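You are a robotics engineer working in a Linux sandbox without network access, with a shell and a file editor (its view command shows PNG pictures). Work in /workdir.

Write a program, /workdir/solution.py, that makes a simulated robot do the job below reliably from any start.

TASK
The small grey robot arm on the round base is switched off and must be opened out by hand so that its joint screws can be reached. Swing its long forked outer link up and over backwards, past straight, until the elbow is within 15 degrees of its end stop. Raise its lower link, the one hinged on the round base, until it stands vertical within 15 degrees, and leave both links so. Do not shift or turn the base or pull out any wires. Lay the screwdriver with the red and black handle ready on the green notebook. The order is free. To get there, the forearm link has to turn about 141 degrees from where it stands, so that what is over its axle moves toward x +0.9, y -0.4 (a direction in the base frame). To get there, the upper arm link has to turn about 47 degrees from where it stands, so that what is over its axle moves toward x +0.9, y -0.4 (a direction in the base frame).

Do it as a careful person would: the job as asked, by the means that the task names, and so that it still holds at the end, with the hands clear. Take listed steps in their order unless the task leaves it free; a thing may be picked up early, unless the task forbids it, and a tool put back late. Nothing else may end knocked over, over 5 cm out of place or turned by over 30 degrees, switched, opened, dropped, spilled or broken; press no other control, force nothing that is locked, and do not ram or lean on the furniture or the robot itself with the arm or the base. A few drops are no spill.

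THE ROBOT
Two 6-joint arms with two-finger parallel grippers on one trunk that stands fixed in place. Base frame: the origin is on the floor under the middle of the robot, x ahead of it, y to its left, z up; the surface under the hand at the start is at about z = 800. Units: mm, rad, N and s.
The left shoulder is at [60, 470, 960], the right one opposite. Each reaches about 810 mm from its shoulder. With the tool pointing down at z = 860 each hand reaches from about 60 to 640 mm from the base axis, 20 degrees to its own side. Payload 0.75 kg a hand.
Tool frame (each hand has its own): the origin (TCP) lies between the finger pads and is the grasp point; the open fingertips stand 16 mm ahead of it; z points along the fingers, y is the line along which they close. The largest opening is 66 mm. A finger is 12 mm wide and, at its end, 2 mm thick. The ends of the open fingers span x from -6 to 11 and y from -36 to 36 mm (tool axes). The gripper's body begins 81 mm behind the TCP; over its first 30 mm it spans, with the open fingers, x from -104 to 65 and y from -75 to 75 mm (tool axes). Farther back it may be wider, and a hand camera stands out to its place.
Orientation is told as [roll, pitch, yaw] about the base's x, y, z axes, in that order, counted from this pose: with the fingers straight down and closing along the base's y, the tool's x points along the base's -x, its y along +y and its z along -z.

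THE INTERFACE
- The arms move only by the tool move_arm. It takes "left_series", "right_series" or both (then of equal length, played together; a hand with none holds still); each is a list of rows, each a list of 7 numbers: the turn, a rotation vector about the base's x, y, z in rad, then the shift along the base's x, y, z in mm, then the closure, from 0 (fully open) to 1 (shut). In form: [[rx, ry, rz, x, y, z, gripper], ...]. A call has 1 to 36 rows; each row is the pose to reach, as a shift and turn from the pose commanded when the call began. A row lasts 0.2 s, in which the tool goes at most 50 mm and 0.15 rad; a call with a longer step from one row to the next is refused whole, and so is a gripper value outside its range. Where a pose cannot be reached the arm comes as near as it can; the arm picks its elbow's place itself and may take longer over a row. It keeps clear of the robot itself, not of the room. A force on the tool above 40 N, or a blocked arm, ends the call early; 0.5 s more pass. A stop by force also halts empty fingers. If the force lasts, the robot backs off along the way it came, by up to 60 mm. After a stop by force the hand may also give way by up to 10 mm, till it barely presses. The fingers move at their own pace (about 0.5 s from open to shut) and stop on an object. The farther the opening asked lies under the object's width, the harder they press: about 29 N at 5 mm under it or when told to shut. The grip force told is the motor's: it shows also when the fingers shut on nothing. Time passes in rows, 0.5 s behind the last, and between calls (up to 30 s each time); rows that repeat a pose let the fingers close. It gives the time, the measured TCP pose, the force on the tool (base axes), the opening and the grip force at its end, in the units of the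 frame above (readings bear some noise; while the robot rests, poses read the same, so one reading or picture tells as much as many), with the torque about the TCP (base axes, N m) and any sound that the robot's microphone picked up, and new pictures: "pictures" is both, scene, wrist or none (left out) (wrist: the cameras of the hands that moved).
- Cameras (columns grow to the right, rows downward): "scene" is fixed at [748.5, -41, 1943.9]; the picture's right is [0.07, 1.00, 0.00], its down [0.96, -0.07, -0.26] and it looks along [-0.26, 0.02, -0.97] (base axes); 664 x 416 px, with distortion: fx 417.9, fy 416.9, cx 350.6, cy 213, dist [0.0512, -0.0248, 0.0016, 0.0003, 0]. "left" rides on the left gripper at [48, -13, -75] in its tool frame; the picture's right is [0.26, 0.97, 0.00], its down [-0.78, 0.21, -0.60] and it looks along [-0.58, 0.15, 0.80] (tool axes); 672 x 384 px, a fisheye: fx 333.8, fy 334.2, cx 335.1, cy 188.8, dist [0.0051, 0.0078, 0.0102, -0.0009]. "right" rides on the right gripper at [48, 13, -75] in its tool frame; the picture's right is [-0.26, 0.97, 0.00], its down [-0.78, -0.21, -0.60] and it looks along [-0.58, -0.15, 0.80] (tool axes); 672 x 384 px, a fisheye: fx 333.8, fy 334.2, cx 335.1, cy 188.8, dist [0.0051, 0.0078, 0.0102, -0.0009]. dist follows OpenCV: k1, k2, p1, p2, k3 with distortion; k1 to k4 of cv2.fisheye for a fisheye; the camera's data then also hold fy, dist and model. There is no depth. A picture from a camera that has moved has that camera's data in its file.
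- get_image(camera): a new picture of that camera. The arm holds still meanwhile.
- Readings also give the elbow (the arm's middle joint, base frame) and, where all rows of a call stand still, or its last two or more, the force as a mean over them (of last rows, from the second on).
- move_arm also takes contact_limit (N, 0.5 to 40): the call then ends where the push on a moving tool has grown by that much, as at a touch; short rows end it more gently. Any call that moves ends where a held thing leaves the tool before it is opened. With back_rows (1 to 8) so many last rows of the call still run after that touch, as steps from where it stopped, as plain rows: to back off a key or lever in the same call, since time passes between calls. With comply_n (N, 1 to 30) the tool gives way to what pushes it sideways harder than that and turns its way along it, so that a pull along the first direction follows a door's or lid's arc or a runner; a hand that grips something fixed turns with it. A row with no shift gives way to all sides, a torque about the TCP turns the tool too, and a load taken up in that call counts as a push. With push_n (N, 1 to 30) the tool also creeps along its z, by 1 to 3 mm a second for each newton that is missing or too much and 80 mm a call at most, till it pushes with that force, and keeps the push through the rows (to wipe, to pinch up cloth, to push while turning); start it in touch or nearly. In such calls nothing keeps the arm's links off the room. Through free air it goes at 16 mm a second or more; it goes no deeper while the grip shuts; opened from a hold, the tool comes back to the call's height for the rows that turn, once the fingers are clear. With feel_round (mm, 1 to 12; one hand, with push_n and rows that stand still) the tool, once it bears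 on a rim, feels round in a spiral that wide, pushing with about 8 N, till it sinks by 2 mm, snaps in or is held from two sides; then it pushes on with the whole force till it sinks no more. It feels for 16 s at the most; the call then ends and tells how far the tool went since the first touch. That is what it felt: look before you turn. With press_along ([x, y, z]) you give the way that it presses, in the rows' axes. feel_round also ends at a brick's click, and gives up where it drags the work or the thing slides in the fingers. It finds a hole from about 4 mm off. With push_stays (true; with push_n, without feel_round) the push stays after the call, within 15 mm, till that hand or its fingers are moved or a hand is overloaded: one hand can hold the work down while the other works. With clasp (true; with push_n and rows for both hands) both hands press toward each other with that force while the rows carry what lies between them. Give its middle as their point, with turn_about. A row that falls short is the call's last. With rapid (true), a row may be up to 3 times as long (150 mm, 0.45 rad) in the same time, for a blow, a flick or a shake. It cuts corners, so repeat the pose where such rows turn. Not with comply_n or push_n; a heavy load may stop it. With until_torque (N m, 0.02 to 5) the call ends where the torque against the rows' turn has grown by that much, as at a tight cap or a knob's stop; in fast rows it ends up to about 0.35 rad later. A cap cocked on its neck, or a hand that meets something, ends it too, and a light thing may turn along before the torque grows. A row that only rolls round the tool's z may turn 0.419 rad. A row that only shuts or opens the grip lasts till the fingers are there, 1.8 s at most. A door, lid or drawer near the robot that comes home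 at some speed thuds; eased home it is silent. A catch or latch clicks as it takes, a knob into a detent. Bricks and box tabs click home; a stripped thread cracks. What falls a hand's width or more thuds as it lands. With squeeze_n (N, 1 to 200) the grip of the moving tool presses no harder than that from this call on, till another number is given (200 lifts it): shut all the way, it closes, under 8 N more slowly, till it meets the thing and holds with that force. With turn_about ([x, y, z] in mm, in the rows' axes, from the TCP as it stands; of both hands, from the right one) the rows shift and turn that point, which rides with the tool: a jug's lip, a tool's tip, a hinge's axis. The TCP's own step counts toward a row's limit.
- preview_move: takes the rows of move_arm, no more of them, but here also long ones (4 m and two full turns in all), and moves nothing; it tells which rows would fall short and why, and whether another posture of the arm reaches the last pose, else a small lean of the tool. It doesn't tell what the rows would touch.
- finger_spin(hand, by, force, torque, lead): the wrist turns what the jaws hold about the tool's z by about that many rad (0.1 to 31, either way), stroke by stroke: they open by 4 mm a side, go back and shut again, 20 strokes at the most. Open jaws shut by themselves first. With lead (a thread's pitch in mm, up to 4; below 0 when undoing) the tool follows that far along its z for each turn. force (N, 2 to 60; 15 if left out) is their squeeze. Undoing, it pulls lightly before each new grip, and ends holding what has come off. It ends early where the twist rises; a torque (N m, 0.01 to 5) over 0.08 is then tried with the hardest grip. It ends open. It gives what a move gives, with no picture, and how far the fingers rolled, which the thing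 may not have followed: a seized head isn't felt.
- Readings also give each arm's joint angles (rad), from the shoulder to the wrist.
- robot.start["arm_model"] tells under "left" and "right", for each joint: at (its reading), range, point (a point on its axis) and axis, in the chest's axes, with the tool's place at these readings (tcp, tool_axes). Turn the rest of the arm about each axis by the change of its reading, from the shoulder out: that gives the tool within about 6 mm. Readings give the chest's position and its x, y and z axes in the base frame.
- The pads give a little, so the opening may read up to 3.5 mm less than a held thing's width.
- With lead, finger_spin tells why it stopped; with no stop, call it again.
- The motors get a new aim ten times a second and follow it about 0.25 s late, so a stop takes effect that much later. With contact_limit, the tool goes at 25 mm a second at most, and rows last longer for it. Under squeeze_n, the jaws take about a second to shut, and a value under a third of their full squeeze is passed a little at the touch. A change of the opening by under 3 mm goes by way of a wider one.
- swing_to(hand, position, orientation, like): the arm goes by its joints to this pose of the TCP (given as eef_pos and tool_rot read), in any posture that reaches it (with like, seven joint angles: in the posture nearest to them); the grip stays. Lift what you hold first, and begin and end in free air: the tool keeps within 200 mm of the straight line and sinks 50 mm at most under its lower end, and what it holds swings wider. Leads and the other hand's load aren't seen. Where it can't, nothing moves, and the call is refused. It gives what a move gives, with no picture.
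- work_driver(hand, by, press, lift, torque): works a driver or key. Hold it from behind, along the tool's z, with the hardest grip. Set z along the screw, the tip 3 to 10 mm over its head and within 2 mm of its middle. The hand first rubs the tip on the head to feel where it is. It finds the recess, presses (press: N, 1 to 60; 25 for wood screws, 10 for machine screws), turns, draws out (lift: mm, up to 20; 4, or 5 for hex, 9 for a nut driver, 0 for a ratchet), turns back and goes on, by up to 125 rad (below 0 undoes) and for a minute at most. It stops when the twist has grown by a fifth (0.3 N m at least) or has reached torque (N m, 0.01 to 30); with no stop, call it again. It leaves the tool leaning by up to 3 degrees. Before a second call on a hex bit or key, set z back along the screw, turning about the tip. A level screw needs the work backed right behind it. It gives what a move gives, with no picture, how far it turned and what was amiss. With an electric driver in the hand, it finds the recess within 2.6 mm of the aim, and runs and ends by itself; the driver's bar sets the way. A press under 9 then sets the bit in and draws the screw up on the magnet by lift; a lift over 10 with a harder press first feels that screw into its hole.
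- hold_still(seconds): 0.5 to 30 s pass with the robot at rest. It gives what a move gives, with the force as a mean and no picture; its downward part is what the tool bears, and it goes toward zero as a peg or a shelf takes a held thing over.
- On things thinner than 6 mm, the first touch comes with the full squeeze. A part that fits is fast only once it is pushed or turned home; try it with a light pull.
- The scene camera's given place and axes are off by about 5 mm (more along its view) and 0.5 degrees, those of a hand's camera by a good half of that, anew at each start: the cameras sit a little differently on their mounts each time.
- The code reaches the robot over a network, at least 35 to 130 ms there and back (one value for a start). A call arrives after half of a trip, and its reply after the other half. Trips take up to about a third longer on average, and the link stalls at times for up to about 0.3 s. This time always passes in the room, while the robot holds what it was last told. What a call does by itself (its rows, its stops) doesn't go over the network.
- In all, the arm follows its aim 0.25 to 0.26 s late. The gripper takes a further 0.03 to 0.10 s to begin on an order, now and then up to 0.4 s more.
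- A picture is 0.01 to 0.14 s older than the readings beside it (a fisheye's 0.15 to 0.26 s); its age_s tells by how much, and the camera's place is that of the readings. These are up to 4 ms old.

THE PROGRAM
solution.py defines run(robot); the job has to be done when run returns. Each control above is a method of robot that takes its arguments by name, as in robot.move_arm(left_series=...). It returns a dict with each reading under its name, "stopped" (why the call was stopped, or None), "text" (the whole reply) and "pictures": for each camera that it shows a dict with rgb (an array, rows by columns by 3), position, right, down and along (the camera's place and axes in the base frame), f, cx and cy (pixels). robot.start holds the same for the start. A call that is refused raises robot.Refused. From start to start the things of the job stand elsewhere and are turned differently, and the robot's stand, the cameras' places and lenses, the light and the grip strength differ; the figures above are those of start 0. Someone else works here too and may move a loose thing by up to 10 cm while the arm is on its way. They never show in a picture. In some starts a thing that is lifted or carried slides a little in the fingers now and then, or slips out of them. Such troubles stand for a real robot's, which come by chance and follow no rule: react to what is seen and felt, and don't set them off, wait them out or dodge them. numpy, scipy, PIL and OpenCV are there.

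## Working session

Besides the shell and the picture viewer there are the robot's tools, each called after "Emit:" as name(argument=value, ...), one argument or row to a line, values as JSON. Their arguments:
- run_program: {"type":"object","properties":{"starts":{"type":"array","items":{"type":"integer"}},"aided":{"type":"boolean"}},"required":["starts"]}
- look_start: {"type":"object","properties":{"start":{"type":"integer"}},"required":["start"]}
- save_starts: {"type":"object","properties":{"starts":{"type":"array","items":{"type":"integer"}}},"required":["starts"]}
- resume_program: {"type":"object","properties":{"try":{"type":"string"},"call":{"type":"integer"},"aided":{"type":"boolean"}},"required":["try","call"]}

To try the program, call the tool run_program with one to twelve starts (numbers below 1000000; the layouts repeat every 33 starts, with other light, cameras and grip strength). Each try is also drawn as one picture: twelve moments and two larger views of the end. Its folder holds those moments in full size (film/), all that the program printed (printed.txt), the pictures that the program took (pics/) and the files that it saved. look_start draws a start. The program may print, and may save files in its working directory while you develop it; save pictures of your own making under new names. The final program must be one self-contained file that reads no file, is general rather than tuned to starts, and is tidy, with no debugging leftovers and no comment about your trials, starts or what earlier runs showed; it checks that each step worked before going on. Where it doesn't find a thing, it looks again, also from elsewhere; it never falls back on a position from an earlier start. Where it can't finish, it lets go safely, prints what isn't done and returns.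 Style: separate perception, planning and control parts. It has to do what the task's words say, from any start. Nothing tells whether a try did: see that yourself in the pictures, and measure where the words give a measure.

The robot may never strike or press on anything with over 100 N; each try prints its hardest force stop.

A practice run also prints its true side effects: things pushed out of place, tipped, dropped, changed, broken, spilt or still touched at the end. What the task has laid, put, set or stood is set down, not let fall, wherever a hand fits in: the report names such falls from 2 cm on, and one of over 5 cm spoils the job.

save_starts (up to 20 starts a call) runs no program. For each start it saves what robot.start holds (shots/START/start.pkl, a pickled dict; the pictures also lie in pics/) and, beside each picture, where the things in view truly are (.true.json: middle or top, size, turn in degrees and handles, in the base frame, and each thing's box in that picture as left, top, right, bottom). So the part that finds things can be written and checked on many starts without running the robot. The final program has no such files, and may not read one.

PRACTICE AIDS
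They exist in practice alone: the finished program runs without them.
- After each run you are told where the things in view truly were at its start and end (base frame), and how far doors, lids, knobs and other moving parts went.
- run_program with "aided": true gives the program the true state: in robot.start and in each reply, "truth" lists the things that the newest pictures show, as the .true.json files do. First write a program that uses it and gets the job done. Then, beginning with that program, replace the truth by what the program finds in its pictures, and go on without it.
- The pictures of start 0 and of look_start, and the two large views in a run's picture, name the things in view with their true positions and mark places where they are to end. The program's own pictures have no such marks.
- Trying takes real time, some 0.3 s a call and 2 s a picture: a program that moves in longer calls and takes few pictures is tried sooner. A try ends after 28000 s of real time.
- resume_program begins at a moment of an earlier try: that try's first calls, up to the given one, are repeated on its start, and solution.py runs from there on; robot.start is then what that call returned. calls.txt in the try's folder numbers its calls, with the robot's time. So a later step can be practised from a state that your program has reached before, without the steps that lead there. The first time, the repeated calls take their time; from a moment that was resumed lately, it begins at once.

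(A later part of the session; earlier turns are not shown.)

Emit:
run_program(
  starts=[7,25,1,2,3,4],
  aided=true,
)

```text
start 7: the program crashed; ended at 80 s after 86 calls; force stops 0; side effects: none; picture: runs/008_start7/film.png
truly, at the start (base frame, mm): forearm link middle [696.0, -201.0, 938.0], turned to 39.0 degrees (shut 0.0, open 180.0); upper arm link middle [742.0, -226.0, 903.0], turned to 42.8 degrees (shut 15.0, open 165.0); cross screwdriver middle [348.0, -114.0, 815.0], turned 122.0 degrees; notebook middle [370.0, 219.0, 806.0], turned 128.0 degrees; usb stick middle [552.0, 444.0, 804.0], turned -110.0 degrees; square usb plug middle [515.0, -232.0, 806.0], turned -90.0 degrees
truly, at the end (base frame, mm): forearm link middle [794.0, -251.0, 990.0], turned to 180.0 degrees (shut 0.0, open 180.0); upper arm link middle [790.0, -251.0, 920.0], turned to 87.2 degrees (shut 15.0, open 165.0); cross screwdriver middle [348.0, -114.0, 815.0], turned 122.0 degrees; notebook middle [370.0, 219.0, 806.0], turned 128.0 degrees; elbow servo lead middle [779.0, -267.0, 924.0]; shoulder servo lead middle [791.0, -319.0, 872.0]; elbow lead socket middle [781.0, -318.0, 863.0], turned -21.0 degrees; red jumper wire middle [733.0, -329.0, 845.0]; brown jumper wire middle [732.0, -327.0, 843.0]; grey signal wire middle [773.0, -351.0, 841.0]; red power wire middle [723.0, -370.0, 830.0]; base servo lead middle [801.0, -353.0, 833.0]; second shoulder servo lead middle [833.0, -292.0, 855.0]; green link wire middle [718.0, -393.0, 819.0]; arm turntable middle [793.0, -231.0, 862.0], turned to 155.8 degrees (shut 0.0, open 180.0); green link wire middle [717.0, -413.0, 822.0]
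truly, parts that move: forearm link turns from 0 (shut) to 180 (open) degrees: 39 at the start, 39 to 180 on the way, 180 at the end; upper arm link turns from 15 (shut) to 165 (open) degrees: 42.8 at the start, 42.8 to 87.2 on the way, 87.2 at the end; arm turntable turns from 0 (shut) to 180 (open) degrees: 150 at the start, 150 to 158.9 on the way, 155.8 at the end; board socket slides from 0 (shut) to 0 (open) mm: -0 at the start, -0 to -0 on the way, -0 at the end; reset button slides from 0 (shut) to 1 (open) mm: -0 at the start, -0 to -0 on the way, -0 at the end; right arrow key slides from 0 (shut) to 2 (open) mm: -0 at the start, -0 to -0 on the way, -0 at the end; end key slides from 0 (shut) to 2 (open) mm: -0 at the start, -0 to -0 on the way, -0 at the end; page down key slides from 0 (shut) to 2 (open) mm: -0 at the start, -0 to -0 on the way, -0 at the end
2.07  1.03 -0.36]
35 f= 127 [-0.  -0.3 -0.6] [133.4, 43.6, 151.4, ([762.0, -233.0, 824.0], -86.0, 0)] [ 0.23  0.62  1.5   2.06  1.01 -0.1 ]
47 f= 139 [-1.2 -0.2  1.5] [145.1, 43.8, 151.9, ([762.0, -233.0, 824.0], -86.0, 0)] [0.22 0.62 1.44 2.06 0.98 0.15]
59 f= 151 [ 0.2 -0.3  0.6] [156.1, 44.0, 152.7, ([762.0, -233.0, 824.0], -86.0, 0)] [0.2  0.64 1.36 2.02 0.93 0.43]
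71 f= 163 [-0.1 -0.5  0.8] [166.9, 44.1, 153.4, ([762.0, -233.0, 824.0], -86.0, 0)] [0.18 0.67 1.28 1.99 0.88 0.69]
83 f= 175 [0.1 0.1 0.1] [177.1, 44.3, 154.4, ([762.0, -233.0, 824.0], -86.0, 0)] [0.16 0.71 1.18 1.91 0.83 0.99]
95 f= 187 [ 1.1 -0.5 -0.6] [180.0, 48.9, 158.1, ([762.0, -233.0, 824.0], -86.0, 0)] [0.14 0.78 1.03 1.78 0.8  1.34]
42 f= 134 [-0.7 -1.9 -0.7] [180.0, 49.0, 158.6, ([762.0, -233.0, 824.0], -86.0, 0)] [0.15 0.83 1.17 1.98 0.87 0.94]
51 f= 143 [-0.2  2.7 -1.3] [180.0, 53.8, 158.6, ([762.0, -233.0, 824.0], -86.0, 0)] [0.14 0.87 1.08 2.01 0.83 1.12]
60 f= 152 [-0.5  0.8  0.5] [180.0, 62.1, 158.7, ([761.0, -234.0, 824.0], -85.0, 0)] [0.13 0.91 1.   2.06 0.78 1.28]
69 f= 161 [-1.5  0.9  0.4] [180.0, 69.6, 158.9, ([759.0, -236.0, 825.0], -81.0, 1)] [0.13 0.95 0.92 2.08 0.71 1.46]
78 f= 170 [-0.1 -0.3  0.8] [180.0, 76.1, 158.9, ([759.0, -237.0, 827.0], -81.0, 3)] [0.13 1.   0.82 2.08 0.61 1.66]
87 f= 179 [0.2 0.  0.5] [180.0, 85.1, 158.6, None] [0.14 1.06 0.7  1.99 0.48 1.93]
[180.0, 87.2, 155.8, ([778.0, -239.0, 824.0], -103.0, 0)]
Traceback (most recent call last):
  File "solution.py", line 129, in run
    look(20,80,50,10,340);look(20,80,35,20,360)
    ~~~~^^^^^^^^^^^^^^^^^
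  File "solution.py", line 103, in look
    A.goto(p,R,n=2,seed=[0,.5,1.2,.5,1,-1.2]);log.append(robot.get_image(camera='right'))
    ~~~~~~^^^^^^^^^^^^^^^^^^^^^^^^^^^^^^^^^^^
  File "solution.py", line 78, in goto
    s.step(qd,**kw)
    ~~~~~~^^^^^^^^^
  File "solution.py", line 69, in step
    s.send([c],**kw)
    ~~~~~~^^^^^^^^^^
  File "solution.py", line 61, in send
    s.last=s.r.move_arm(**a);s.cmd=c[-1]
           ~~~~~~~~~~~~^^^^^
Refused: row 1 steps farther than a row can; nothing moved

start 25: the program crashed; ended at 77 s after 86 calls; force stops 0; side effects: none; picture: runs/008_start25/film.png
truly, at the start (base frame, mm): forearm link middle [696.0, -351.0, 938.0], turned to 39.0 degrees (shut 0.0, open 180.0); upper arm link middle [742.0, -376.0, 903.0], turned to 42.8 degrees (shut 15.0, open 165.0); cross screwdriver middle [319.0, -154.0, 815.0], turned 42.0 degrees; notebook middle [420.0, 61.0, 806.0], turned 2.0 degrees; square usb plug middle [515.0, -382.0, 806.0], turned -90.0 degrees
truly, at the end (base frame, mm): forearm link middle [779.0, -389.0, 990.0], turned to 180.0 degrees (shut 0.0, open 180.0); upper arm link middle [777.0, -391.0, 920.0], turned to 85.1 degrees (shut 15.0, open 165.0); cross screwdriver middle [319.0, -154.0, 815.0], turned 42.0 degrees; notebook middle [420.0, 61.0, 806.0], turned 2.0 degrees; elbow servo lead middle [769.0, -411.0, 925.0]; shoulder servo lead middle [789.0, -464.0, 870.0]; red jumper wire middle [731.0, -478.0, 845.0]; brown jumper wire middle [730.0, -476.0, 843.0]; arm turntable middle [779.0, -373.0, 862.0], turned to 151.1 degrees (shut 0.0, open 180.0); base servo lead middle [801.0, -496.0, 833.0]; second shoulder servo lead middle [832.0, -425.0, 856.0]; small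 robot arm middle [766.0, -383.0, 824.0], turned -90.0 degrees; controller board middle [665.0, -482.0, 807.0], turned -85.0 degrees; breadboard middle [702.0, -539.0, 804.0], turned -82.0 degrees; red five volt post nut middle [939.0, -536.0, 904.0], turned to 0.0 degrees (shut 0.0, open 360.0); supply rocker switch middle [945.0, -568.0, 937.0], turned to 11.0 degrees (shut -11.0, open 11.0)
truly, parts that move: forearm link turns from 0 (shut) to 180 (open) degrees: 39 at the start, 39 to 180 on the way, 180 at the end; upper arm link turns from 15 (shut) to 165 (open) degrees: 42.8 at the start, 42.8 to 85.1 on the way, 85.1 at the end; arm turntable turns from 0 (shut) to 180 (open) degrees: 150 at the start, 149.2 to 152.9 on the way, 151.1 at the end; right arrow key slides from 0 (shut) to 2 (open) mm: -0 at the start, -0 to -0 on the way, -0 at the end; end key slides from 0 (shut) to 2 (open) mm: -0 at the start, -0 to -0 on the way, -0 at the end; down arrow key slides from 0 (shut) to 2 (open) mm: -0 at the start, -0 to -0 on the way, -0 at the end; board socket slides from 0 (shut) to 0 (open) mm: -0 at the start, -0 to -0 on the way, -0 at the end; reset button slides from 0 (shut) to 1 (open) mm: -0 at the start, -0 to -0 on the way, -0 at the end
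0)] [-0.08  0.59  1.55  1.86  1.26 -0.01]
47 f= 139 [0.  0.4 0.7] [136.8, 43.2, 149.6, ([762.0, -383.0, 824.0], -86.0, 0)] [-0.09  0.6   1.48  1.86  1.24  0.25]
59 f= 151 [-0.4  0.2  0.2] [148.3, 43.2, 150.1, ([762.0, -383.0, 824.0], -86.0, 0)] [-0.1   0.62  1.4   1.85  1.2   0.51]
71 f= 163 [-0.2  0.6  0.1] [160.2, 43.3, 150.2, ([762.0, -383.0, 824.0], -86.0, 0)] [-0.11  0.65  1.31  1.82  1.14  0.79]
83 f= 175 [ 0.  -0.  -0.4] [172.4, 43.4, 150.5, ([762.0, -383.0, 824.0], -86.0, 0)] [-0.13  0.7   1.2   1.78  1.09  1.07]
95 f= 187 [-0.5  0.1  1.1] [180.0, 45.8, 151.5, ([762.0, -383.0, 824.0], -86.0, 0)] [-0.14  0.77  1.04  1.69  1.07  1.39]
42 f= 134 [ 0.3 -2.5 -1.4] [180.0, 45.9, 151.6, ([762.0, -383.0, 824.0], -86.0, 0)] [-0.14  0.82  1.18  1.81  1.1   1.03]
51 f= 143 [-0.5  0.9  0.2] [180.0, 48.5, 151.6, ([762.0, -383.0, 824.0], -86.0, 0)] [-0.14  0.86  1.09  1.85  1.07  1.23]
60 f= 152 [ 0.   1.8 -0.4] [180.0, 57.4, 152.6, ([762.0, -383.0, 824.0], -86.0, 0)] [-0.14  0.92  0.99  1.88  1.02  1.42]
69 f= 161 [ 0.2  1.2 -0.9] [180.0, 66.5, 152.9, ([761.0, -385.0, 824.0], -84.0, 0)] [-0.13  0.96  0.91  1.91  0.94  1.6 ]
78 f= 170 [-0.5  2.1 -0.4] [180.0, 73.5, 152.9, ([761.0, -385.0, 826.0], -84.0, 2)] [-0.13  1.    0.83  1.9   0.84  1.81]
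87 f= 179 [-0.   0.2  0.1] [180.0, 81.8, 152.8, ([765.0, -384.0, 827.0], -88.0, 3)] [-0.12  1.05  0.71  1.84  0.72  2.06]
[180.0, 85.1, 151.1, ([766.0, -383.0, 824.0], -90.0, 0)]
Traceback (most recent call last):
  File "solution.py", line 129, in run
    look(20,80,50,10,340);look(20,80,35,20,360)
    ~~~~^^^^^^^^^^^^^^^^^
  File "solution.py", line 103, in look
    A.goto(p,R,n=2,seed=[0,.5,1.2,.5,1,-1.2]);log.append(robot.get_image(camera='right'))
    ~~~~~~^^^^^^^^^^^^^^^^^^^^^^^^^^^^^^^^^^^
  File "solution.py", line 78, in goto
    s.step(qd,**kw)
    ~~~~~~^^^^^^^^^
  File "solution.py", line 69, in step
    s.send([c],**kw)
    ~~~~~~^^^^^^^^^^
  File "solution.py", line 61, in send
    s.last=s.r.move_arm(**a);s.cmd=c[-1]
           ~~~~~~~~~~~~^^^^^
Refused: row 1 steps farther than a row can; nothing moved

start 1: the program crashed; ended at 76 s after 86 calls; force stops 0; side effects: none; picture: runs/008_start1/film.png
truly, at the start (base frame, mm): forearm link middle [696.0, -251.0, 938.0], turned to 39.0 degrees (shut 0.0, open 180.0); upper arm link middle [742.0, -276.0, 903.0], turned to 42.8 degrees (shut 15.0, open 165.0); cross screwdriver middle [314.0, -188.0, 815.0], turned 18.0 degrees; notebook middle [373.0, 126.0, 806.0], turned -14.0 degrees; square usb plug middle [515.0, -282.0, 806.0], turned -90.0 degrees; usb stick middle [552.0, 394.0, 804.0], turned -110.0 degrees
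truly, at the end (base frame, mm): forearm link middle [774.0, -323.0, 987.0], turned to 160.4 degrees (shut 0.0, open 180.0); upper arm link middle [792.0, -325.0, 917.0], turned to 72.4 degrees (shut 15.0, open 165.0); cross screwdriver middle [314.0, -188.0, 815.0], turned 18.0 degrees; notebook middle [373.0, 126.0, 806.0], turned -14.0 degrees; elbow servo lead middle [793.0, -350.0, 913.0]; shoulder servo lead middle [806.0, -376.0, 873.0]; elbow servo plug middle [796.0, -374.0, 857.0], turned -63.0 degrees; red power wire middle [723.0, -422.0, 830.0]; arm turntable middle [796.0, -308.0, 862.0], turned to 163.6 degrees (shut 0.0, open 180.0); base servo lead middle [818.0, -419.0, 833.0]; second shoulder servo lead middle [857.0, -340.0, 858.0]; small robot arm middle [789.0, -323.0, 824.0], turned -74.0 degrees; breadboard middle [703.0, -440.0, 804.0], turned -83.0 degrees; controller board middle [668.0, -383.0, 807.0], turned -88.0 degrees; reset button middle [639.0, -362.0, 807.0], slid to -0.0 (shut 0.0, open 1.0); red five volt post nut middle [939.0, -436.0, 904.0], turned to 0.0 degrees (shut 0.0, open 360.0)
truly, parts that move: forearm link turns from 0 (shut) to 180 (open) degrees: 39 at the start, 39 to 180 on the way, 160.4 at the end; upper arm link turns from 15 (shut) to 165 (open) degrees: 42.8 at the start, 42.8 to 72.7 on the way, 72.4 at the end; arm turntable turns from 0 (shut) to 180 (open) degrees: 150 at the start, 149.7 to 163.6 on the way, 163.6 at the end; right arrow key slides from 0 (shut) to 2 (open) mm: -0 at the start, -0 to -0 on the way, -0 at the end; board socket slides from 0 (shut) to 0 (open) mm: -0 at the start, -0 to -0 on the way, -0 at the end; reset button slides from 0 (shut) to 1 (open) mm: -0 at the start, -0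 to -0 on the way, -0 at the end; end key slides from 0 (shut) to 2 (open) mm: -0 at the start, -0 to -0 on the way, -0 at the end; page down key slides from 0 (shut) to 2 (open) mm: -0 at the start, -0 to -0 on the way, -0 at the end
98  1.12 -0.31]
35 f= 127 [ 0.1 -0.2  1.2] [129.0, 43.5, 151.0, ([762.0, -283.0, 824.0], -86.0, 0)] [ 0.12  0.61  1.51  1.98  1.1  -0.06]
47 f= 139 [-0.9  1.2 -1.6] [140.0, 43.6, 151.2, ([762.0, -283.0, 824.0], -86.0, 0)] [0.11 0.62 1.45 1.98 1.06 0.2 ]
59 f= 151 [-0.2 -0.2  1.6] [154.4, 43.7, 151.9, ([762.0, -283.0, 824.0], -86.0, 0)] [0.09 0.64 1.36 1.95 1.02 0.48]
71 f= 163 [-0.5  0.8 -1.9] [165.6, 43.8, 152.0, ([762.0, -283.0, 824.0], -86.0, 0)] [0.08 0.67 1.28 1.92 0.96 0.73]
83 f= 175 [-0.2  0.6 -0.1] [177.3, 44.0, 153.6, ([762.0, -283.0, 824.0], -86.0, 0)] [0.06 0.72 1.16 1.85 0.92 1.05]
95 f= 187 [-0.6  0.8 -1.4] [180.0, 48.4, 157.0, ([762.0, -283.0, 824.0], -85.0, 0)] [0.04 0.78 1.03 1.74 0.89 1.37]
42 f= 134 [-1.6  0.3  0.2] [180.0, 48.5, 157.6, ([762.0, -283.0, 824.0], -85.0, 0)] [0.05 0.83 1.16 1.91 0.95 0.98]
51 f= 143 [-0.3  1.6 -0.7] [180.0, 51.2, 158.5, ([762.0, -284.0, 824.0], -85.0, 0)] [0.04 0.88 1.07 1.95 0.91 1.17]
60 f= 152 [ 0. -1. -1.] [180.0, 58.7, 163.5, ([760.0, -288.0, 824.0], -81.0, 0)] [0.04 0.92 0.98 1.98 0.86 1.35]
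69 f= 161 [-0.2 -1.9 -3.1] [179.8, 66.1, 163.6, ([759.0, -296.0, 824.0], -73.0, 0)] [0.03 0.96 0.9  2.   0.78 1.53]
78 f= 170 [ 0.7  2.4 -1.6] [177.2, 70.2, 163.6, ([767.0, -303.0, 827.0], -73.0, 2)] [0.04 1.02 0.78 1.96 0.68 1.77]
87 f= 179 [-0.9  0.5  1.8] [174.1, 71.3, 163.6, ([789.0, -316.0, 827.0], -71.0, 3)] [0.04 1.07 0.67 1.89 0.57 2.03]
[160.4, 72.4, 163.6, None]
Traceback (most recent call last):
  File "solution.py", line 129, in run
    look(20,80,50,10,340);look(20,80,35,20,360)
    ~~~~^^^^^^^^^^^^^^^^^
  File "solution.py", line 103, in look
    A.goto(p,R,n=2,seed=[0,.5,1.2,.5,1,-1.2]);log.append(robot.get_image(camera='right'))
    ~~~~~~^^^^^^^^^^^^^^^^^^^^^^^^^^^^^^^^^^^
  File "solution.py", line 78, in goto
    s.step(qd,**kw)
    ~~~~~~^^^^^^^^^
  File "solution.py", line 69, in step
    s.send([c],**kw)
    ~~~~~~^^^^^^^^^^
  File "solution.py", line 61, in send
    s.last=s.r.move_arm(**a);s.cmd=c[-1]
           ~~~~~~~~~~~~^^^^^
Refused: row 1 steps farther than a row can; nothing moved

start 2: the program crashed; ended at 76 s after 85 calls; force stops 0; side effects: none; picture: runs/008_start2/film.png
truly, at the start (base frame, mm): forearm link middle [696.0, -301.0, 938.0], turned to 39.0 degrees (shut 0.0, open 180.0); upper arm link middle [742.0, -326.0, 903.0], turned to 42.8 degrees (shut 15.0, open 165.0); cross screwdriver middle [342.0, -197.0, 815.0], turned -180.0 degrees; notebook middle [360.0, 88.0, 806.0], turned 60.0 degrees; square usb plug middle [515.0, -332.0, 806.0], turned -90.0 degrees
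truly, at the end (base frame, mm): forearm link middle [777.0, -339.0, 990.0], turned to 180.0 degrees (shut 0.0, open 180.0); upper arm link middle [775.0, -341.0, 920.0], turned to 85.7 degrees (shut 15.0, open 165.0); cross screwdriver middle [342.0, -197.0, 815.0], turned -180.0 degrees; notebook middle [360.0, 88.0, 806.0], turned 60.0 degrees; elbow servo lead middle [768.0, -362.0, 925.0]; shoulder servo lead middle [789.0, -412.0, 869.0]; red jumper wire middle [733.0, -430.0, 845.0]; brown jumper wire middle [732.0, -428.0, 843.0]; red power wire middle [723.0, -471.0, 830.0]; arm turntable middle [774.0, -322.0, 862.0], turned to 153.4 degrees (shut 0.0, open 180.0); base servo lead middle [802.0, -446.0, 833.0]; second shoulder servo lead middle [829.0, -369.0, 856.0]; controller board middle [667.0, -433.0, 807.0], turned -87.0 degrees; small robot arm middle [762.0, -333.0, 824.0], turned -86.0 degrees; breadboard middle [703.0, -490.0, 804.0], turned -83.0 degrees; reset button middle [638.0, -412.0, 807.0], slid to -0.0 (shut 0.0, open 1.0)
truly, parts that move: forearm link turns from 0 (shut) to 180 (open) degrees: 39 at the start, 39 to 180 on the way, 180 at the end; upper arm link turns from 15 (shut) to 165 (open) degrees: 42.8 at the start, 42.8 to 85.7 on the way, 85.7 at the end; arm turntable turns from 0 (shut) to 180 (open) degrees: 150 at the start, 149.8 to 154.3 on the way, 153.4 at the end; right arrow key slides from 0 (shut) to 2 (open) mm: -0 at the start, -0 to -0 on the way, -0 at the end; end key slides from 0 (shut) to 2 (open) mm: -0 at the start, -0 to -0 on the way, -0 at the end; board socket slides from 0 (shut) to 0 (open) mm: -0 at the start, -0 to -0 on the way, -0 at the end; reset button slides from 0 (shut) to 1 (open)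 mm: -0 at the start, -0 to -0 on the way, -0 at the end; down arrow key slides from 0 (shut) to 2 (open) mm: -0 at the start, -0 to -0 on the way, -0 at the end
, -86.0, 0)] [ 0.03  0.56  1.6   1.94  1.18 -0.07]
47 f= 139 [-0.9  0.3  1.1] [137.5, 43.2, 151.4, ([762.0, -333.0, 824.0], -86.0, 0)] [0.02 0.56 1.54 1.93 1.15 0.2 ]
59 f= 151 [ 0.9 -2.5 -2.8] [148.5, 43.3, 152.2, ([762.0, -333.0, 824.0], -86.0, 0)] [0.   0.59 1.46 1.92 1.11 0.46]
71 f= 163 [-0.6 -0.7  0.3] [159.5, 43.4, 152.6, ([762.0, -333.0, 824.0], -86.0, 0)] [-0.01  0.61  1.37  1.89  1.06  0.72]
83 f= 175 [ 0.3 -0.6  0.5] [170.8, 43.4, 153.5, ([762.0, -333.0, 824.0], -86.0, 0)] [-0.02  0.66  1.27  1.84  1.    1.01]
95 f= 187 [-2.   2.4 -0.1] [180.0, 43.9, 153.8, ([762.0, -333.0, 824.0], -86.0, 0)] [-0.04  0.72  1.14  1.75  0.98  1.32]
42 f= 134 [-1.5 -0.2 -2.9] [180.0, 44.0, 154.2, ([762.0, -333.0, 824.0], -86.0, 0)] [-0.03  0.78  1.26  1.88  1.03  0.97]
51 f= 143 [ 0.1  1.7 -0.5] [180.0, 48.5, 154.2, ([762.0, -333.0, 824.0], -86.0, 0)] [-0.04  0.83  1.17  1.92  1.    1.14]
60 f= 152 [ 0.1 -0.7  0.8] [180.0, 57.7, 154.3, ([762.0, -333.0, 824.0], -86.0, 0)] [-0.04  0.86  1.09  1.97  0.96  1.33]
69 f= 161 [-0.4 -1.2 -0.3] [180.0, 66.9, 154.3, ([762.0, -333.0, 824.0], -86.0, 0)] [-0.04  0.9   1.03  2.    0.87  1.5 ]
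78 f= 170 [ 0.6 -0.  -0.9] [180.0, 76.1, 154.3, ([762.0, -333.0, 824.0], -86.0, 0)] [-0.04  0.95  0.93  2.    0.78  1.7 ]
87 f= 179 [-1.1  1.7 -0.2] [180.0, 84.6, 154.3, ([762.0, -333.0, 824.0], -86.0, 0)] [-0.03  0.98  0.86  1.97  0.66  1.91]
[180.0, 85.7, 153.4, ([762.0, -333.0, 824.0], -86.0, 0)]
Traceback (most recent call last):
  File "solution.py", line 129, in run
    look(20,80,50,10,340);look(20,80,35,20,360)
    ~~~~^^^^^^^^^^^^^^^^^
  File "solution.py", line 103, in look
    A.goto(p,R,n=2,seed=[0,.5,1.2,.5,1,-1.2]);log.append(robot.get_image(camera='right'))
    ~~~~~~^^^^^^^^^^^^^^^^^^^^^^^^^^^^^^^^^^^
  File "solution.py", line 78, in goto
    s.step(qd,**kw)
    ~~~~~~^^^^^^^^^
  File "solution.py", line 69, in step
    s.send([c],**kw)
    ~~~~~~^^^^^^^^^^
  File "solution.py", line 61, in send
    s.last=s.r.move_arm(**a);s.cmd=c[-1]
           ~~~~~~~~~~~~^^^^^
Refused: row 1 steps farther than a row can; nothing moved

start 3: the program crashed; ended at 77 s after 85 calls; force stops 0; side effects: none; picture: runs/008_start3/film.png
truly, at the start (base frame, mm): forearm link middle [696.0, -251.0, 938.0], turned to 39.0 degrees (shut 0.0, open 180.0); upper arm link middle [742.0, -276.0, 903.0], turned to 42.8 degrees (shut 15.0, open 165.0); cross screwdriver middle [370.0, -260.0, 815.0], turned -95.0 degrees; notebook middle [292.0, 85.0, 806.0], turned 5.0 degrees; square usb plug middle [515.0, -282.0, 806.0], turned -90.0 degrees; usb stick middle [552.0, 394.0, 804.0], turned -110.0 degrees
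truly, at the end (base frame, mm): forearm link middle [777.0, -289.0, 990.0], turned to 180.0 degrees (shut 0.0, open 180.0); upper arm link middle [775.0, -291.0, 920.0], turned to 85.7 degrees (shut 15.0, open 165.0); cross screwdriver middle [370.0, -260.0, 815.0], turned -95.0 degrees; notebook middle [292.0, 85.0, 806.0], turned 5.0 degrees; elbow servo lead middle [768.0, -312.0, 925.0]; shoulder servo lead middle [789.0, -362.0, 868.0]; elbow servo plug middle [782.0, -358.0, 864.0], turned -9.0 degrees; red jumper wire middle [733.0, -380.0, 845.0]; arm turntable middle [774.0, -272.0, 862.0], turned to 153.8 degrees (shut 0.0, open 180.0); red power wire middle [723.0, -421.0, 830.0]; second shoulder servo lead middle [829.0, -319.0, 856.0]; base servo lead middle [801.0, -396.0, 833.0]; green link wire middle [761.0, -431.0, 819.0]; green link wire middle [717.0, -444.0, 819.0]; green link wire middle [716.0, -464.0, 822.0]; small robot arm middle [762.0, -283.0, 824.0], turned -86.0 degrees
truly, parts that move: forearm link turns from 0 (shut) to 180 (open) degrees: 39 at the start, 39 to 180 on the way, 180 at the end; upper arm link turns from 15 (shut) to 165 (open) degrees: 42.8 at the start, 42.8 to 85.7 on the way, 85.7 at the end; board socket slides from 0 (shut) to 0 (open) mm: -0 at the start, -0 to -0 on the way, -0 at the end; arm turntable turns from 0 (shut) to 180 (open) degrees: 150 at the start, 149.8 to 154.4 on the way, 153.8 at the end; reset button slides from 0 (shut) to 1 (open) mm: -0 at the start, -0 to -0 on the way, -0 at the end; right arrow key slides from 0 (shut) to 2 (open) mm: -0 at the start, -0 to -0 on the way, -0 at the end; end key slides from 0 (shut) to 2 (open) mm: -0 at the start, -0 to -0 on the way, -0 at the end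; down arrow key slides from 0 (shut) to 2 (open) mm: -0 at the start, -0 to -0 on the way, -0 at the end
0.7 -0.3] [126.7, 43.4, 150.8, ([762.0, -283.0, 824.0], -86.0, 0)] [ 0.13  0.58  1.53  1.98  1.09 -0.05]
47 f= 139 [-0.2  1.8 -0.6] [137.4, 43.5, 151.0, ([762.0, -283.0, 824.0], -86.0, 0)] [0.12 0.58 1.48 1.98 1.05 0.2 ]
59 f= 151 [-0.6 -1.2  0.5] [148.7, 43.5, 152.4, ([762.0, -283.0, 824.0], -86.0, 0)] [0.1  0.6  1.4  1.96 1.02 0.46]
71 f= 163 [-0.3 -0.9  0.4] [159.4, 43.6, 152.8, ([762.0, -283.0, 824.0], -86.0, 0)] [0.08 0.64 1.31 1.92 0.97 0.74]
83 f= 175 [-1.   0.4  0.4] [169.6, 43.7, 153.4, ([762.0, -283.0, 824.0], -86.0, 0)] [0.07 0.68 1.21 1.86 0.92 1.02]
95 f= 187 [-0.3  1.1  0.3] [180.0, 44.2, 154.2, ([762.0, -283.0, 824.0], -86.0, 0)] [0.05 0.75 1.06 1.75 0.89 1.36]
42 f= 134 [-1.2 -0.8  0.3] [180.0, 44.3, 154.4, ([762.0, -283.0, 824.0], -86.0, 0)] [0.05 0.79 1.2  1.92 0.94 0.98]
51 f= 143 [-2.1  2.  -0.7] [180.0, 47.6, 154.4, ([762.0, -283.0, 824.0], -86.0, 0)] [0.05 0.83 1.12 1.95 0.91 1.16]
60 f= 152 [ 0.2 -0.4  0.7] [180.0, 57.6, 154.4, ([762.0, -283.0, 824.0], -86.0, 0)] [0.04 0.88 1.04 2.   0.86 1.33]
69 f= 161 [ 0.9 -0.5  0.8] [180.0, 66.8, 154.4, ([762.0, -283.0, 824.0], -86.0, 0)] [0.04 0.92 0.95 2.02 0.78 1.52]
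78 f= 170 [-0.6  0.4 -0.1] [180.0, 75.0, 154.4, ([762.0, -283.0, 824.0], -86.0, 0)] [0.04 0.96 0.87 2.02 0.68 1.71]
87 f= 179 [ 0.1  0.5 -0.1] [180.0, 84.3, 154.3, ([762.0, -283.0, 824.0], -86.0, 0)] [0.05 1.02 0.74 1.94 0.57 1.98]
[180.0, 85.7, 153.8, ([762.0, -283.0, 824.0], -86.0, 0)]
Traceback (most recent call last):
  File "solution.py", line 129, in run
    look(20,80,50,10,340);look(20,80,35,20,360)
    ~~~~^^^^^^^^^^^^^^^^^
  File "solution.py", line 103, in look
    A.goto(p,R,n=2,seed=[0,.5,1.2,.5,1,-1.2]);log.append(robot.get_image(camera='right'))
    ~~~~~~^^^^^^^^^^^^^^^^^^^^^^^^^^^^^^^^^^^
  File "solution.py", line 78, in goto
    s.step(qd,**kw)
    ~~~~~~^^^^^^^^^
  File "solution.py", line 69, in step
    s.send([c],**kw)
    ~~~~~~^^^^^^^^^^
  File "solution.py", line 61, in send
    s.last=s.r.move_arm(**a);s.cmd=c[-1]
           ~~~~~~~~~~~~^^^^^
Refused: row 1 steps farther than a row can; nothing moved

start 4: the program crashed; ended at 80 s after 88 calls; force stops 0; side effects: none; picture: runs/008_start4/film.png
truly, at the start (base frame, mm): forearm link middle [696.0, -301.0, 938.0], turned to 39.0 degrees (shut 0.0, open 180.0); upper arm link middle [742.0, -326.0, 903.0], turned to 42.8 degrees (shut 15.0, open 165.0); cross screwdriver middle [279.0, -213.0, 815.0], turned -115.0 degrees; notebook middle [316.0, 71.0, 806.0], turned -99.0 degrees; square usb plug middle [515.0, -332.0, 806.0], turned -90.0 degrees; hex key middle [530.0, -545.0, 802.0], turned -80.0 degrees
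truly, at the end (base frame, mm): forearm link middle [781.0, -352.0, 989.0], turned to 180.0 degrees (shut 0.0, open 180.0); upper arm link middle [783.0, -355.0, 919.0], turned to 82.6 degrees (shut 15.0, open 165.0); cross screwdriver middle [279.0, -213.0, 815.0], turned -115.0 degrees; notebook middle [316.0, 71.0, 806.0], turned -99.0 degrees; elbow servo lead middle [775.0, -374.0, 923.0]; shoulder servo lead middle [793.0, -421.0, 872.0]; elbow lead socket middle [782.0, -421.0, 863.0], turned -29.0 degrees; red jumper wire middle [733.0, -431.0, 845.0]; brown jumper wire middle [733.0, -428.0, 843.0]; grey signal wire middle [773.0, -453.0, 841.0]; red power wire middle [723.0, -471.0, 830.0]; arm turntable middle [785.0, -337.0, 862.0], turned to 158.3 degrees (shut 0.0, open 180.0); base servo lead middle [805.0, -457.0, 834.0]; second shoulder servo lead middle [836.0, -387.0, 855.0]; small robot arm middle [773.0, -349.0, 824.0], turned -91.0 degrees; breadboard middle [703.0, -490.0, 804.0], turned -83.0 degrees
truly, parts that move: forearm link turns from 0 (shut) to 180 (open) degrees: 39 at the start, 39 to 180 on the way, 180 at the end; upper arm link turns from 15 (shut) to 165 (open) degrees: 42.8 at the start, 42.8 to 82.6 on the way, 82.6 at the end; arm turntable turns from 0 (shut) to 180 (open) degrees: 150 at the start, 149.8 to 159.2 on the way, 158.3 at the end; board socket slides from 0 (shut) to 0 (open) mm: -0 at the start, -0 to -0 on the way, -0 at the end; reset button slides from 0 (shut) to 1 (open) mm: -0 at the start, -0 to -0 on the way, -0 at the end; right arrow key slides from 0 (shut) to 2 (open) mm: -0 at the start, -0 to -0 on the way, -0 at the end; end key slides from 0 (shut) to 2 (open) mm: -0 at the start, -0 to -0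 on the way, -0 at the end; down arrow key slides from 0 (shut) to 2 (open) mm: -0 at the start, -0 to -0 on the way, -0 at the end
0, 0)] [ 0.02  0.6   1.56  1.93  1.19 -0.07]
47 f= 139 [ 1.1 -1.3 -0.1] [139.3, 43.6, 150.8, ([762.0, -333.0, 824.0], -86.0, 0)] [0.01 0.6  1.5  1.94 1.16 0.19]
59 f= 151 [ 0.3  0.2 -0.1] [151.0, 43.7, 151.2, ([762.0, -333.0, 824.0], -86.0, 0)] [-0.    0.62  1.42  1.92  1.11  0.45]
71 f= 163 [-0.5  1.1  0.4] [162.9, 43.8, 151.6, ([762.0, -333.0, 824.0], -86.0, 0)] [-0.02  0.65  1.34  1.89  1.07  0.72]
83 f= 175 [ 0.  -0.5  0.9] [175.4, 43.9, 152.7, ([762.0, -333.0, 824.0], -86.0, 0)] [-0.03  0.7   1.23  1.84  1.02  1.01]
95 f= 187 [ 0.3 -1.7 -0.4] [180.0, 48.1, 156.0, ([762.0, -333.0, 824.0], -86.0, 0)] [-0.05  0.76  1.09  1.74  0.99  1.32]
42 f= 134 [ 0.1 -1.1  0.1] [180.0, 48.2, 156.0, ([762.0, -333.0, 824.0], -86.0, 0)] [-0.04  0.82  1.21  1.89  1.03  0.97]
51 f= 143 [ 0.2  1.6 -0.1] [180.0, 51.6, 156.1, ([762.0, -333.0, 824.0], -85.0, 0)] [-0.04  0.87  1.12  1.91  1.01  1.17]
60 f= 152 [-0.8  0.8  0.5] [180.0, 59.5, 158.3, ([761.0, -336.0, 824.0], -83.0, 0)] [-0.05  0.9   1.05  1.96  0.95  1.33]
69 f= 161 [ 0.2  0.8 -0.6] [180.0, 68.1, 159.2, ([758.0, -341.0, 824.0], -77.0, 0)] [-0.04  0.95  0.96  1.98  0.87  1.52]
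78 f= 170 [-0.3  0.6 -0.2] [180.0, 74.2, 159.2, ([758.0, -344.0, 827.0], -75.0, 3)] [-0.04  0.99  0.87  1.98  0.78  1.73]
87 f= 179 [-0.  -0.6  1.8] [180.0, 79.3, 159.2, ([759.0, -346.0, 830.0], -75.0, 6)] [-0.04  1.03  0.77  1.93  0.66  1.97]
[180.0, 82.6, 158.3, ([773.0, -349.0, 824.0], -91.0, 0)]
Traceback (most recent call last):
  File "solution.py", line 129, in run
    look(20,80,50,10,340);look(20,80,35,20,360)
    ~~~~^^^^^^^^^^^^^^^^^
  File "solution.py", line 103, in look
    A.goto(p,R,n=2,seed=[0,.5,1.2,.5,1,-1.2]);log.append(robot.get_image(camera='right'))
    ~~~~~~^^^^^^^^^^^^^^^^^^^^^^^^^^^^^^^^^^^
  File "solution.py", line 78, in goto
    s.step(qd,**kw)
    ~~~~~~^^^^^^^^^
  File "solution.py", line 69, in step
    s.send([c],**kw)
    ~~~~~~^^^^^^^^^^
  File "solution.py", line 61, in send
    s.last=s.r.move_arm(**a);s.cmd=c[-1]
           ~~~~~~~~~~~~^^^^^
Refused: row 1 steps farther than a row can; nothing moved
```

```bash
cd /workdir; ls; ls dev runs; cat dev/kin.py dev/ctl1.py dev/views.py dev/ex6.py
```

```text
dev
pics
runs
shots
solution.py
start0
sum.py
dev:
T.pkl
ba.pkl
ba.py
ba2.py
cam.py
ctl0.py
ctl1.py
ex1.py
ex2.py
ex3.py
ex4.py
ex5.py
ex6.py
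fm.py
fmask.npy
kin.py
mont.py
rect.py
t1.py
t2.py
views.py

runs:
003_start0
004_start0
005_start0
006_start0
007_start0
008_start1
008_start2
008_start25
008_start3
008_start4
008_start7
import numpy as np, cv2
from scipy.spatial.transform import Rotation as Rot
DOWN=np.diag([-1.,1.,-1.])
def unit(v):
    v=np.asarray(v,float); return v/np.linalg.norm(v)
def rotm(v): return Rot.from_rotvec(np.asarray(v,float)).as_matrix()
def rotv(R): return Rot.from_matrix(R).as_rotvec()
def from_rpy(r): return Rot.from_euler('xyz',r).as_matrix()@DOWN
def to_rpy(R): return Rot.from_matrix(R@DOWN).as_euler('xyz')
def frame(z,y):
    z=unit(z); y=np.asarray(y,float); y=unit(y-z*(y@z)); return np.column_stack([np.cross(y,z),y,z])
class Kin:
    def __init__(s,start,hand):
        m=start['arm_model'][hand]; c=np.array(start['chest position'])
        s.idx=[0,1,3,4,5,6]
        s.q0=np.array(m['at'])[s.idx]; s.rng=np.array(m['range'])[s.idx]
        s.P=np.array(m['point'])[s.idx]+c; s.A=np.array([unit(m['axis'][i]) for i in s.idx])
        s.p0=np.array(m['tcp'])+c; s.R0=Rot.from_matrix(np.array(m['tool_axes']).T).as_matrix()
    def fk(s,q,full=False):
        R=np.eye(3);t=np.zeros(3);Ps=[];As=[]
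        for i in range(6):
            Ps.append(R@s.P[i]+t);As.append(R@s.A[i])
            Ri=cv2.Rodrigues(s.A[i]*(q[i]-s.q0[i]))[0]
            t=R@(s.P[i]-Ri@s.P[i])+t;R=R@Ri
        p=R@s.p0+t;Rt=R@s.R0
        if full: return p,Rt,np.array(Ps),np.array(As)
        return p,Rt
    def ik(s,p,R,q):
        q=np.array(q,float)
        for it in range(100):
            pp,RR,Ps,As=s.fk(q,True)
            e=np.r_[p-pp,200*rotv(R@RR.T)]
            if np.linalg.norm(e)<0.05: break
            J=np.vstack([np.cross(As,pp-Ps).T,200*As.T])
            dq=np.linalg.solve(J.T@J+25*np.eye(6),J.T@e)
            dq*=min(1,0.3/np.abs(dq).max())
            q=np.clip(q+dq,s.rng[:,0],s.rng[:,1])
        return q,np.linalg.norm(e)
import pickle
np.set_printoptions(suppress=True,precision=3,linewidth=170)
BAND=np.array([0.004,0.021,0.007,0.004,0.005,0.004])
class Arm:
    def __init__(s,robot,hand,start0=None):
        s.r=robot;s.h=hand;s.last=robot.start;s.k=Kin(start0 or robot.start,hand)
        s.cmd=s.q.copy();s.bias=np.zeros(6);s.g=0.;s.dir=np.zeros(6)
    @property
    def q(s): return np.array(s.last[s.h+'_joint angles'])[s.k.idx]
    def pose(s): return np.array(s.last[s.h+'_eef_pos']),from_rpy(s.last[s.h+'_tool_rot'])
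    def send(s,qs,step=30,astep=0.12,hold=0,pictures=None,**kw):
        W=[];q0=s.cmd
        for q in qs:
            p0,R0=s.k.fk(q0);p,R=s.k.fk(q)
            n=max(1,int(np.ceil(max(np.linalg.norm(p-p0)/step,np.linalg.norm(rotv(R@R0.T))/astep,np.abs(q-q0).max()/0.14))))
            W+=[q0+(q-q0)*i/n for i in range(1,n+1)];q0=q
        W+=[W[-1]]*hold
        while W:
            c,W=W[:36],W[36:];p0,R0=s.k.fk(s.cmd)
            rows=[[*map(float,rotv(R@R0.T)),*map(float,p-p0),float(s.g)] for p,R in map(s.k.fk,c)]
            a=dict(kw);a[s.h+'_series']=rows
            if pictures and not W:a['pictures']=pictures
            s.last=s.r.move_arm(**a);s.cmd=c[-1]
            if 'short by' in s.last['text']: print('SHORT',[l for l in s.last['text'].split('\n') if 'short by' in l])
            if s.last['stopped']:
                print('STOPPED',s.last['stopped']);s.cmd=s.q-s.bias;break
    def step(s,qd,**kw):
        q0=s.q;d=qd-q0
        dr=np.clip(d/0.004,-1,1)
        c=np.clip(qd-s.bias+BAND*dr,s.k.rng[:,0]+.01,s.k.rng[:,1]-.01)
        s.send([c],**kw)
        q=s.q;e=q-s.cmd;moved=np.abs(q-q0)>0.004
        nb=e+BAND*np.sign(q-q0)
        s.bias=np.where(moved,s.bias+0.7*(nb-s.bias),np.clip(s.bias,e-BAND,e+BAND))
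        stuck=~moved&(np.abs(d)>0.005);s.bias-=np.where(stuck,0.003*np.sign(d),0)
    def goto(s,p,R,tol=3,n=4,seed=None,**kw):
        qd,e=s.k.ik(np.asarray(p,float),R,s.q if seed is None else seed)
        if e>2: print('IK',e)
        for i in range(n):
            s.step(qd,**kw)
            if np.linalg.norm(s.pose()[0]-p)<tol or s.last['stopped']: break
        return s.pose()[0]-p
def cam_mount(start,hand):
    R=from_rpy(start[hand+'_tool_rot']);c=start['pictures'][hand]
    C=np.column_stack([c['right'],c['down'],c['along']])
    return R.T@(c['position']-start[hand+'_eef_pos']),Rot.from_matrix(R.T@C).as_matrix()
def view_pose(mount,target,az,el,dist):
    a=np.array([np.cos(el)*np.cos(az),np.cos(el)*np.sin(az),-np.sin(el)])
    r=np.array([-np.sin(az),np.cos(az),0]);C=np.column_stack([r,np.cross(a,r),a])
    R=C@mount[1].T
    return np.asarray(target)-a*dist-R@mount[0],R
import os
def state(r):
    T={t['name']:t for t in r.get('truth',[])}
    return [T[n]['now'] if n in T else None for n in('forearm link','upper arm link','arm turntable')]+[(T['small robot arm']['centre'],T['small robot arm']['yaw'],T['small robot arm']['tilt']) if 'small robot arm' in T else None]
def run(robot):
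    st=int(os.getcwd().split('start')[-1])
    off={7:(0,0,0),25:(0,0,0),1:(8,0,0),2:(-8,0,0),3:(0,0,8),4:(0,0,-8)}.get(st,(0,0,0))
    A=Arm(robot,'right');log=[robot.start]
    T={t['name']:t for t in robot.start['truth']}
    S=np.array(T['upper arm link']['pivot']);Ax=unit(T['upper arm link']['axis']);U=np.array([Ax[1],-Ax[0],0]);Z=np.array([0,0,1.])
    rad=np.radians;m=cam_mount(robot.start,'right')
    def look(u,z,az,el,dist):
        p,R=view_pose(m,S+U*u+Z*z,rad(az),rad(el),dist)
        A.goto(p,R,n=2,seed=[0,.5,1.2,.5,1,-1.2]);log.append(robot.get_image(camera='right'))
    def pose(al,ph,r,gap,td,tn,out=0):
        d=-U*np.cos(rad(ph))+Z*np.sin(rad(ph));n=U*np.sin(rad(ph))+Z*np.cos(rad(ph))
        E=S+117.7*(-U*np.cos(rad(al))+Z*np.sin(rad(al)))+U*off[0]+Z*off[2]
        R=frame(Ax+np.tan(rad(td))*d+np.tan(rad(tn))*n,n)
        return E+r*d-((12.2 if r>77 else 9)+gap)*n-18.3*Ax-R@[2.5,-33,out-4],R
    def show(ph,e): print(ph,'f=',round(ph+92),e.round(1),state(A.last),A.q.round(2))
    look(-75,20,15,42,310);look(-75,20,50,30,300)
    p,R=pose(42.8,-53,92,18,25,0,50)
    for h in(60,30,10,0): A.goto(p+[0,0,h],R,n=1)
    log.append(robot.get_image(camera='right'))
    for out in(35,20,10,0): A.goto(*pose(42.8,-53,92,18,25,0,out),n=2)
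    for ph in np.arange(-61,-16,4): e=A.goto(*pose(42.8,ph,92,0,np.interp(ph,[-53,-17],[25,10]),0),n=1,step=10)
    show(ph,e)
    for r in(92,105,116): A.goto(*pose(42.8,ph,r,8,10,0),n=1,step=10)
    for i,ph in enumerate(np.arange(-17,96,4)):
        e=A.goto(*pose(42.8,ph,116,0,np.interp(ph,[-17,10],[10,0]),np.interp(ph,[0,88],[0,12])),n=1,step=10,pictures='wrist' if i in(3,14,26) else None)
        if i in(3,14,26): log.append(A.last)
        if i%3==1: show(ph,e)
    for r in(116,100,85,70,55): A.goto(*pose(44,89,r,12,0,12),n=1,step=10)
    for i,al in enumerate(np.arange(42,89,3)):
        e=A.goto(*pose(al,al+45,55,0,np.interp(al,[43,88],[0,24]),np.interp(al,[43,88],[12,24])),n=1,step=10)
        if i%3==0: show(al,e)
    log.append(robot.get_image(camera='right'))
    for out in(0,20,50,90): A.goto(*pose(al,al+45,55,12,24,24,out),n=1)
    print(state(A.last))
    look(20,80,50,10,340);look(20,80,35,20,360)
    print(state(log[-1]))
    pickle.dump(log,open('log.pkl','wb'))
```

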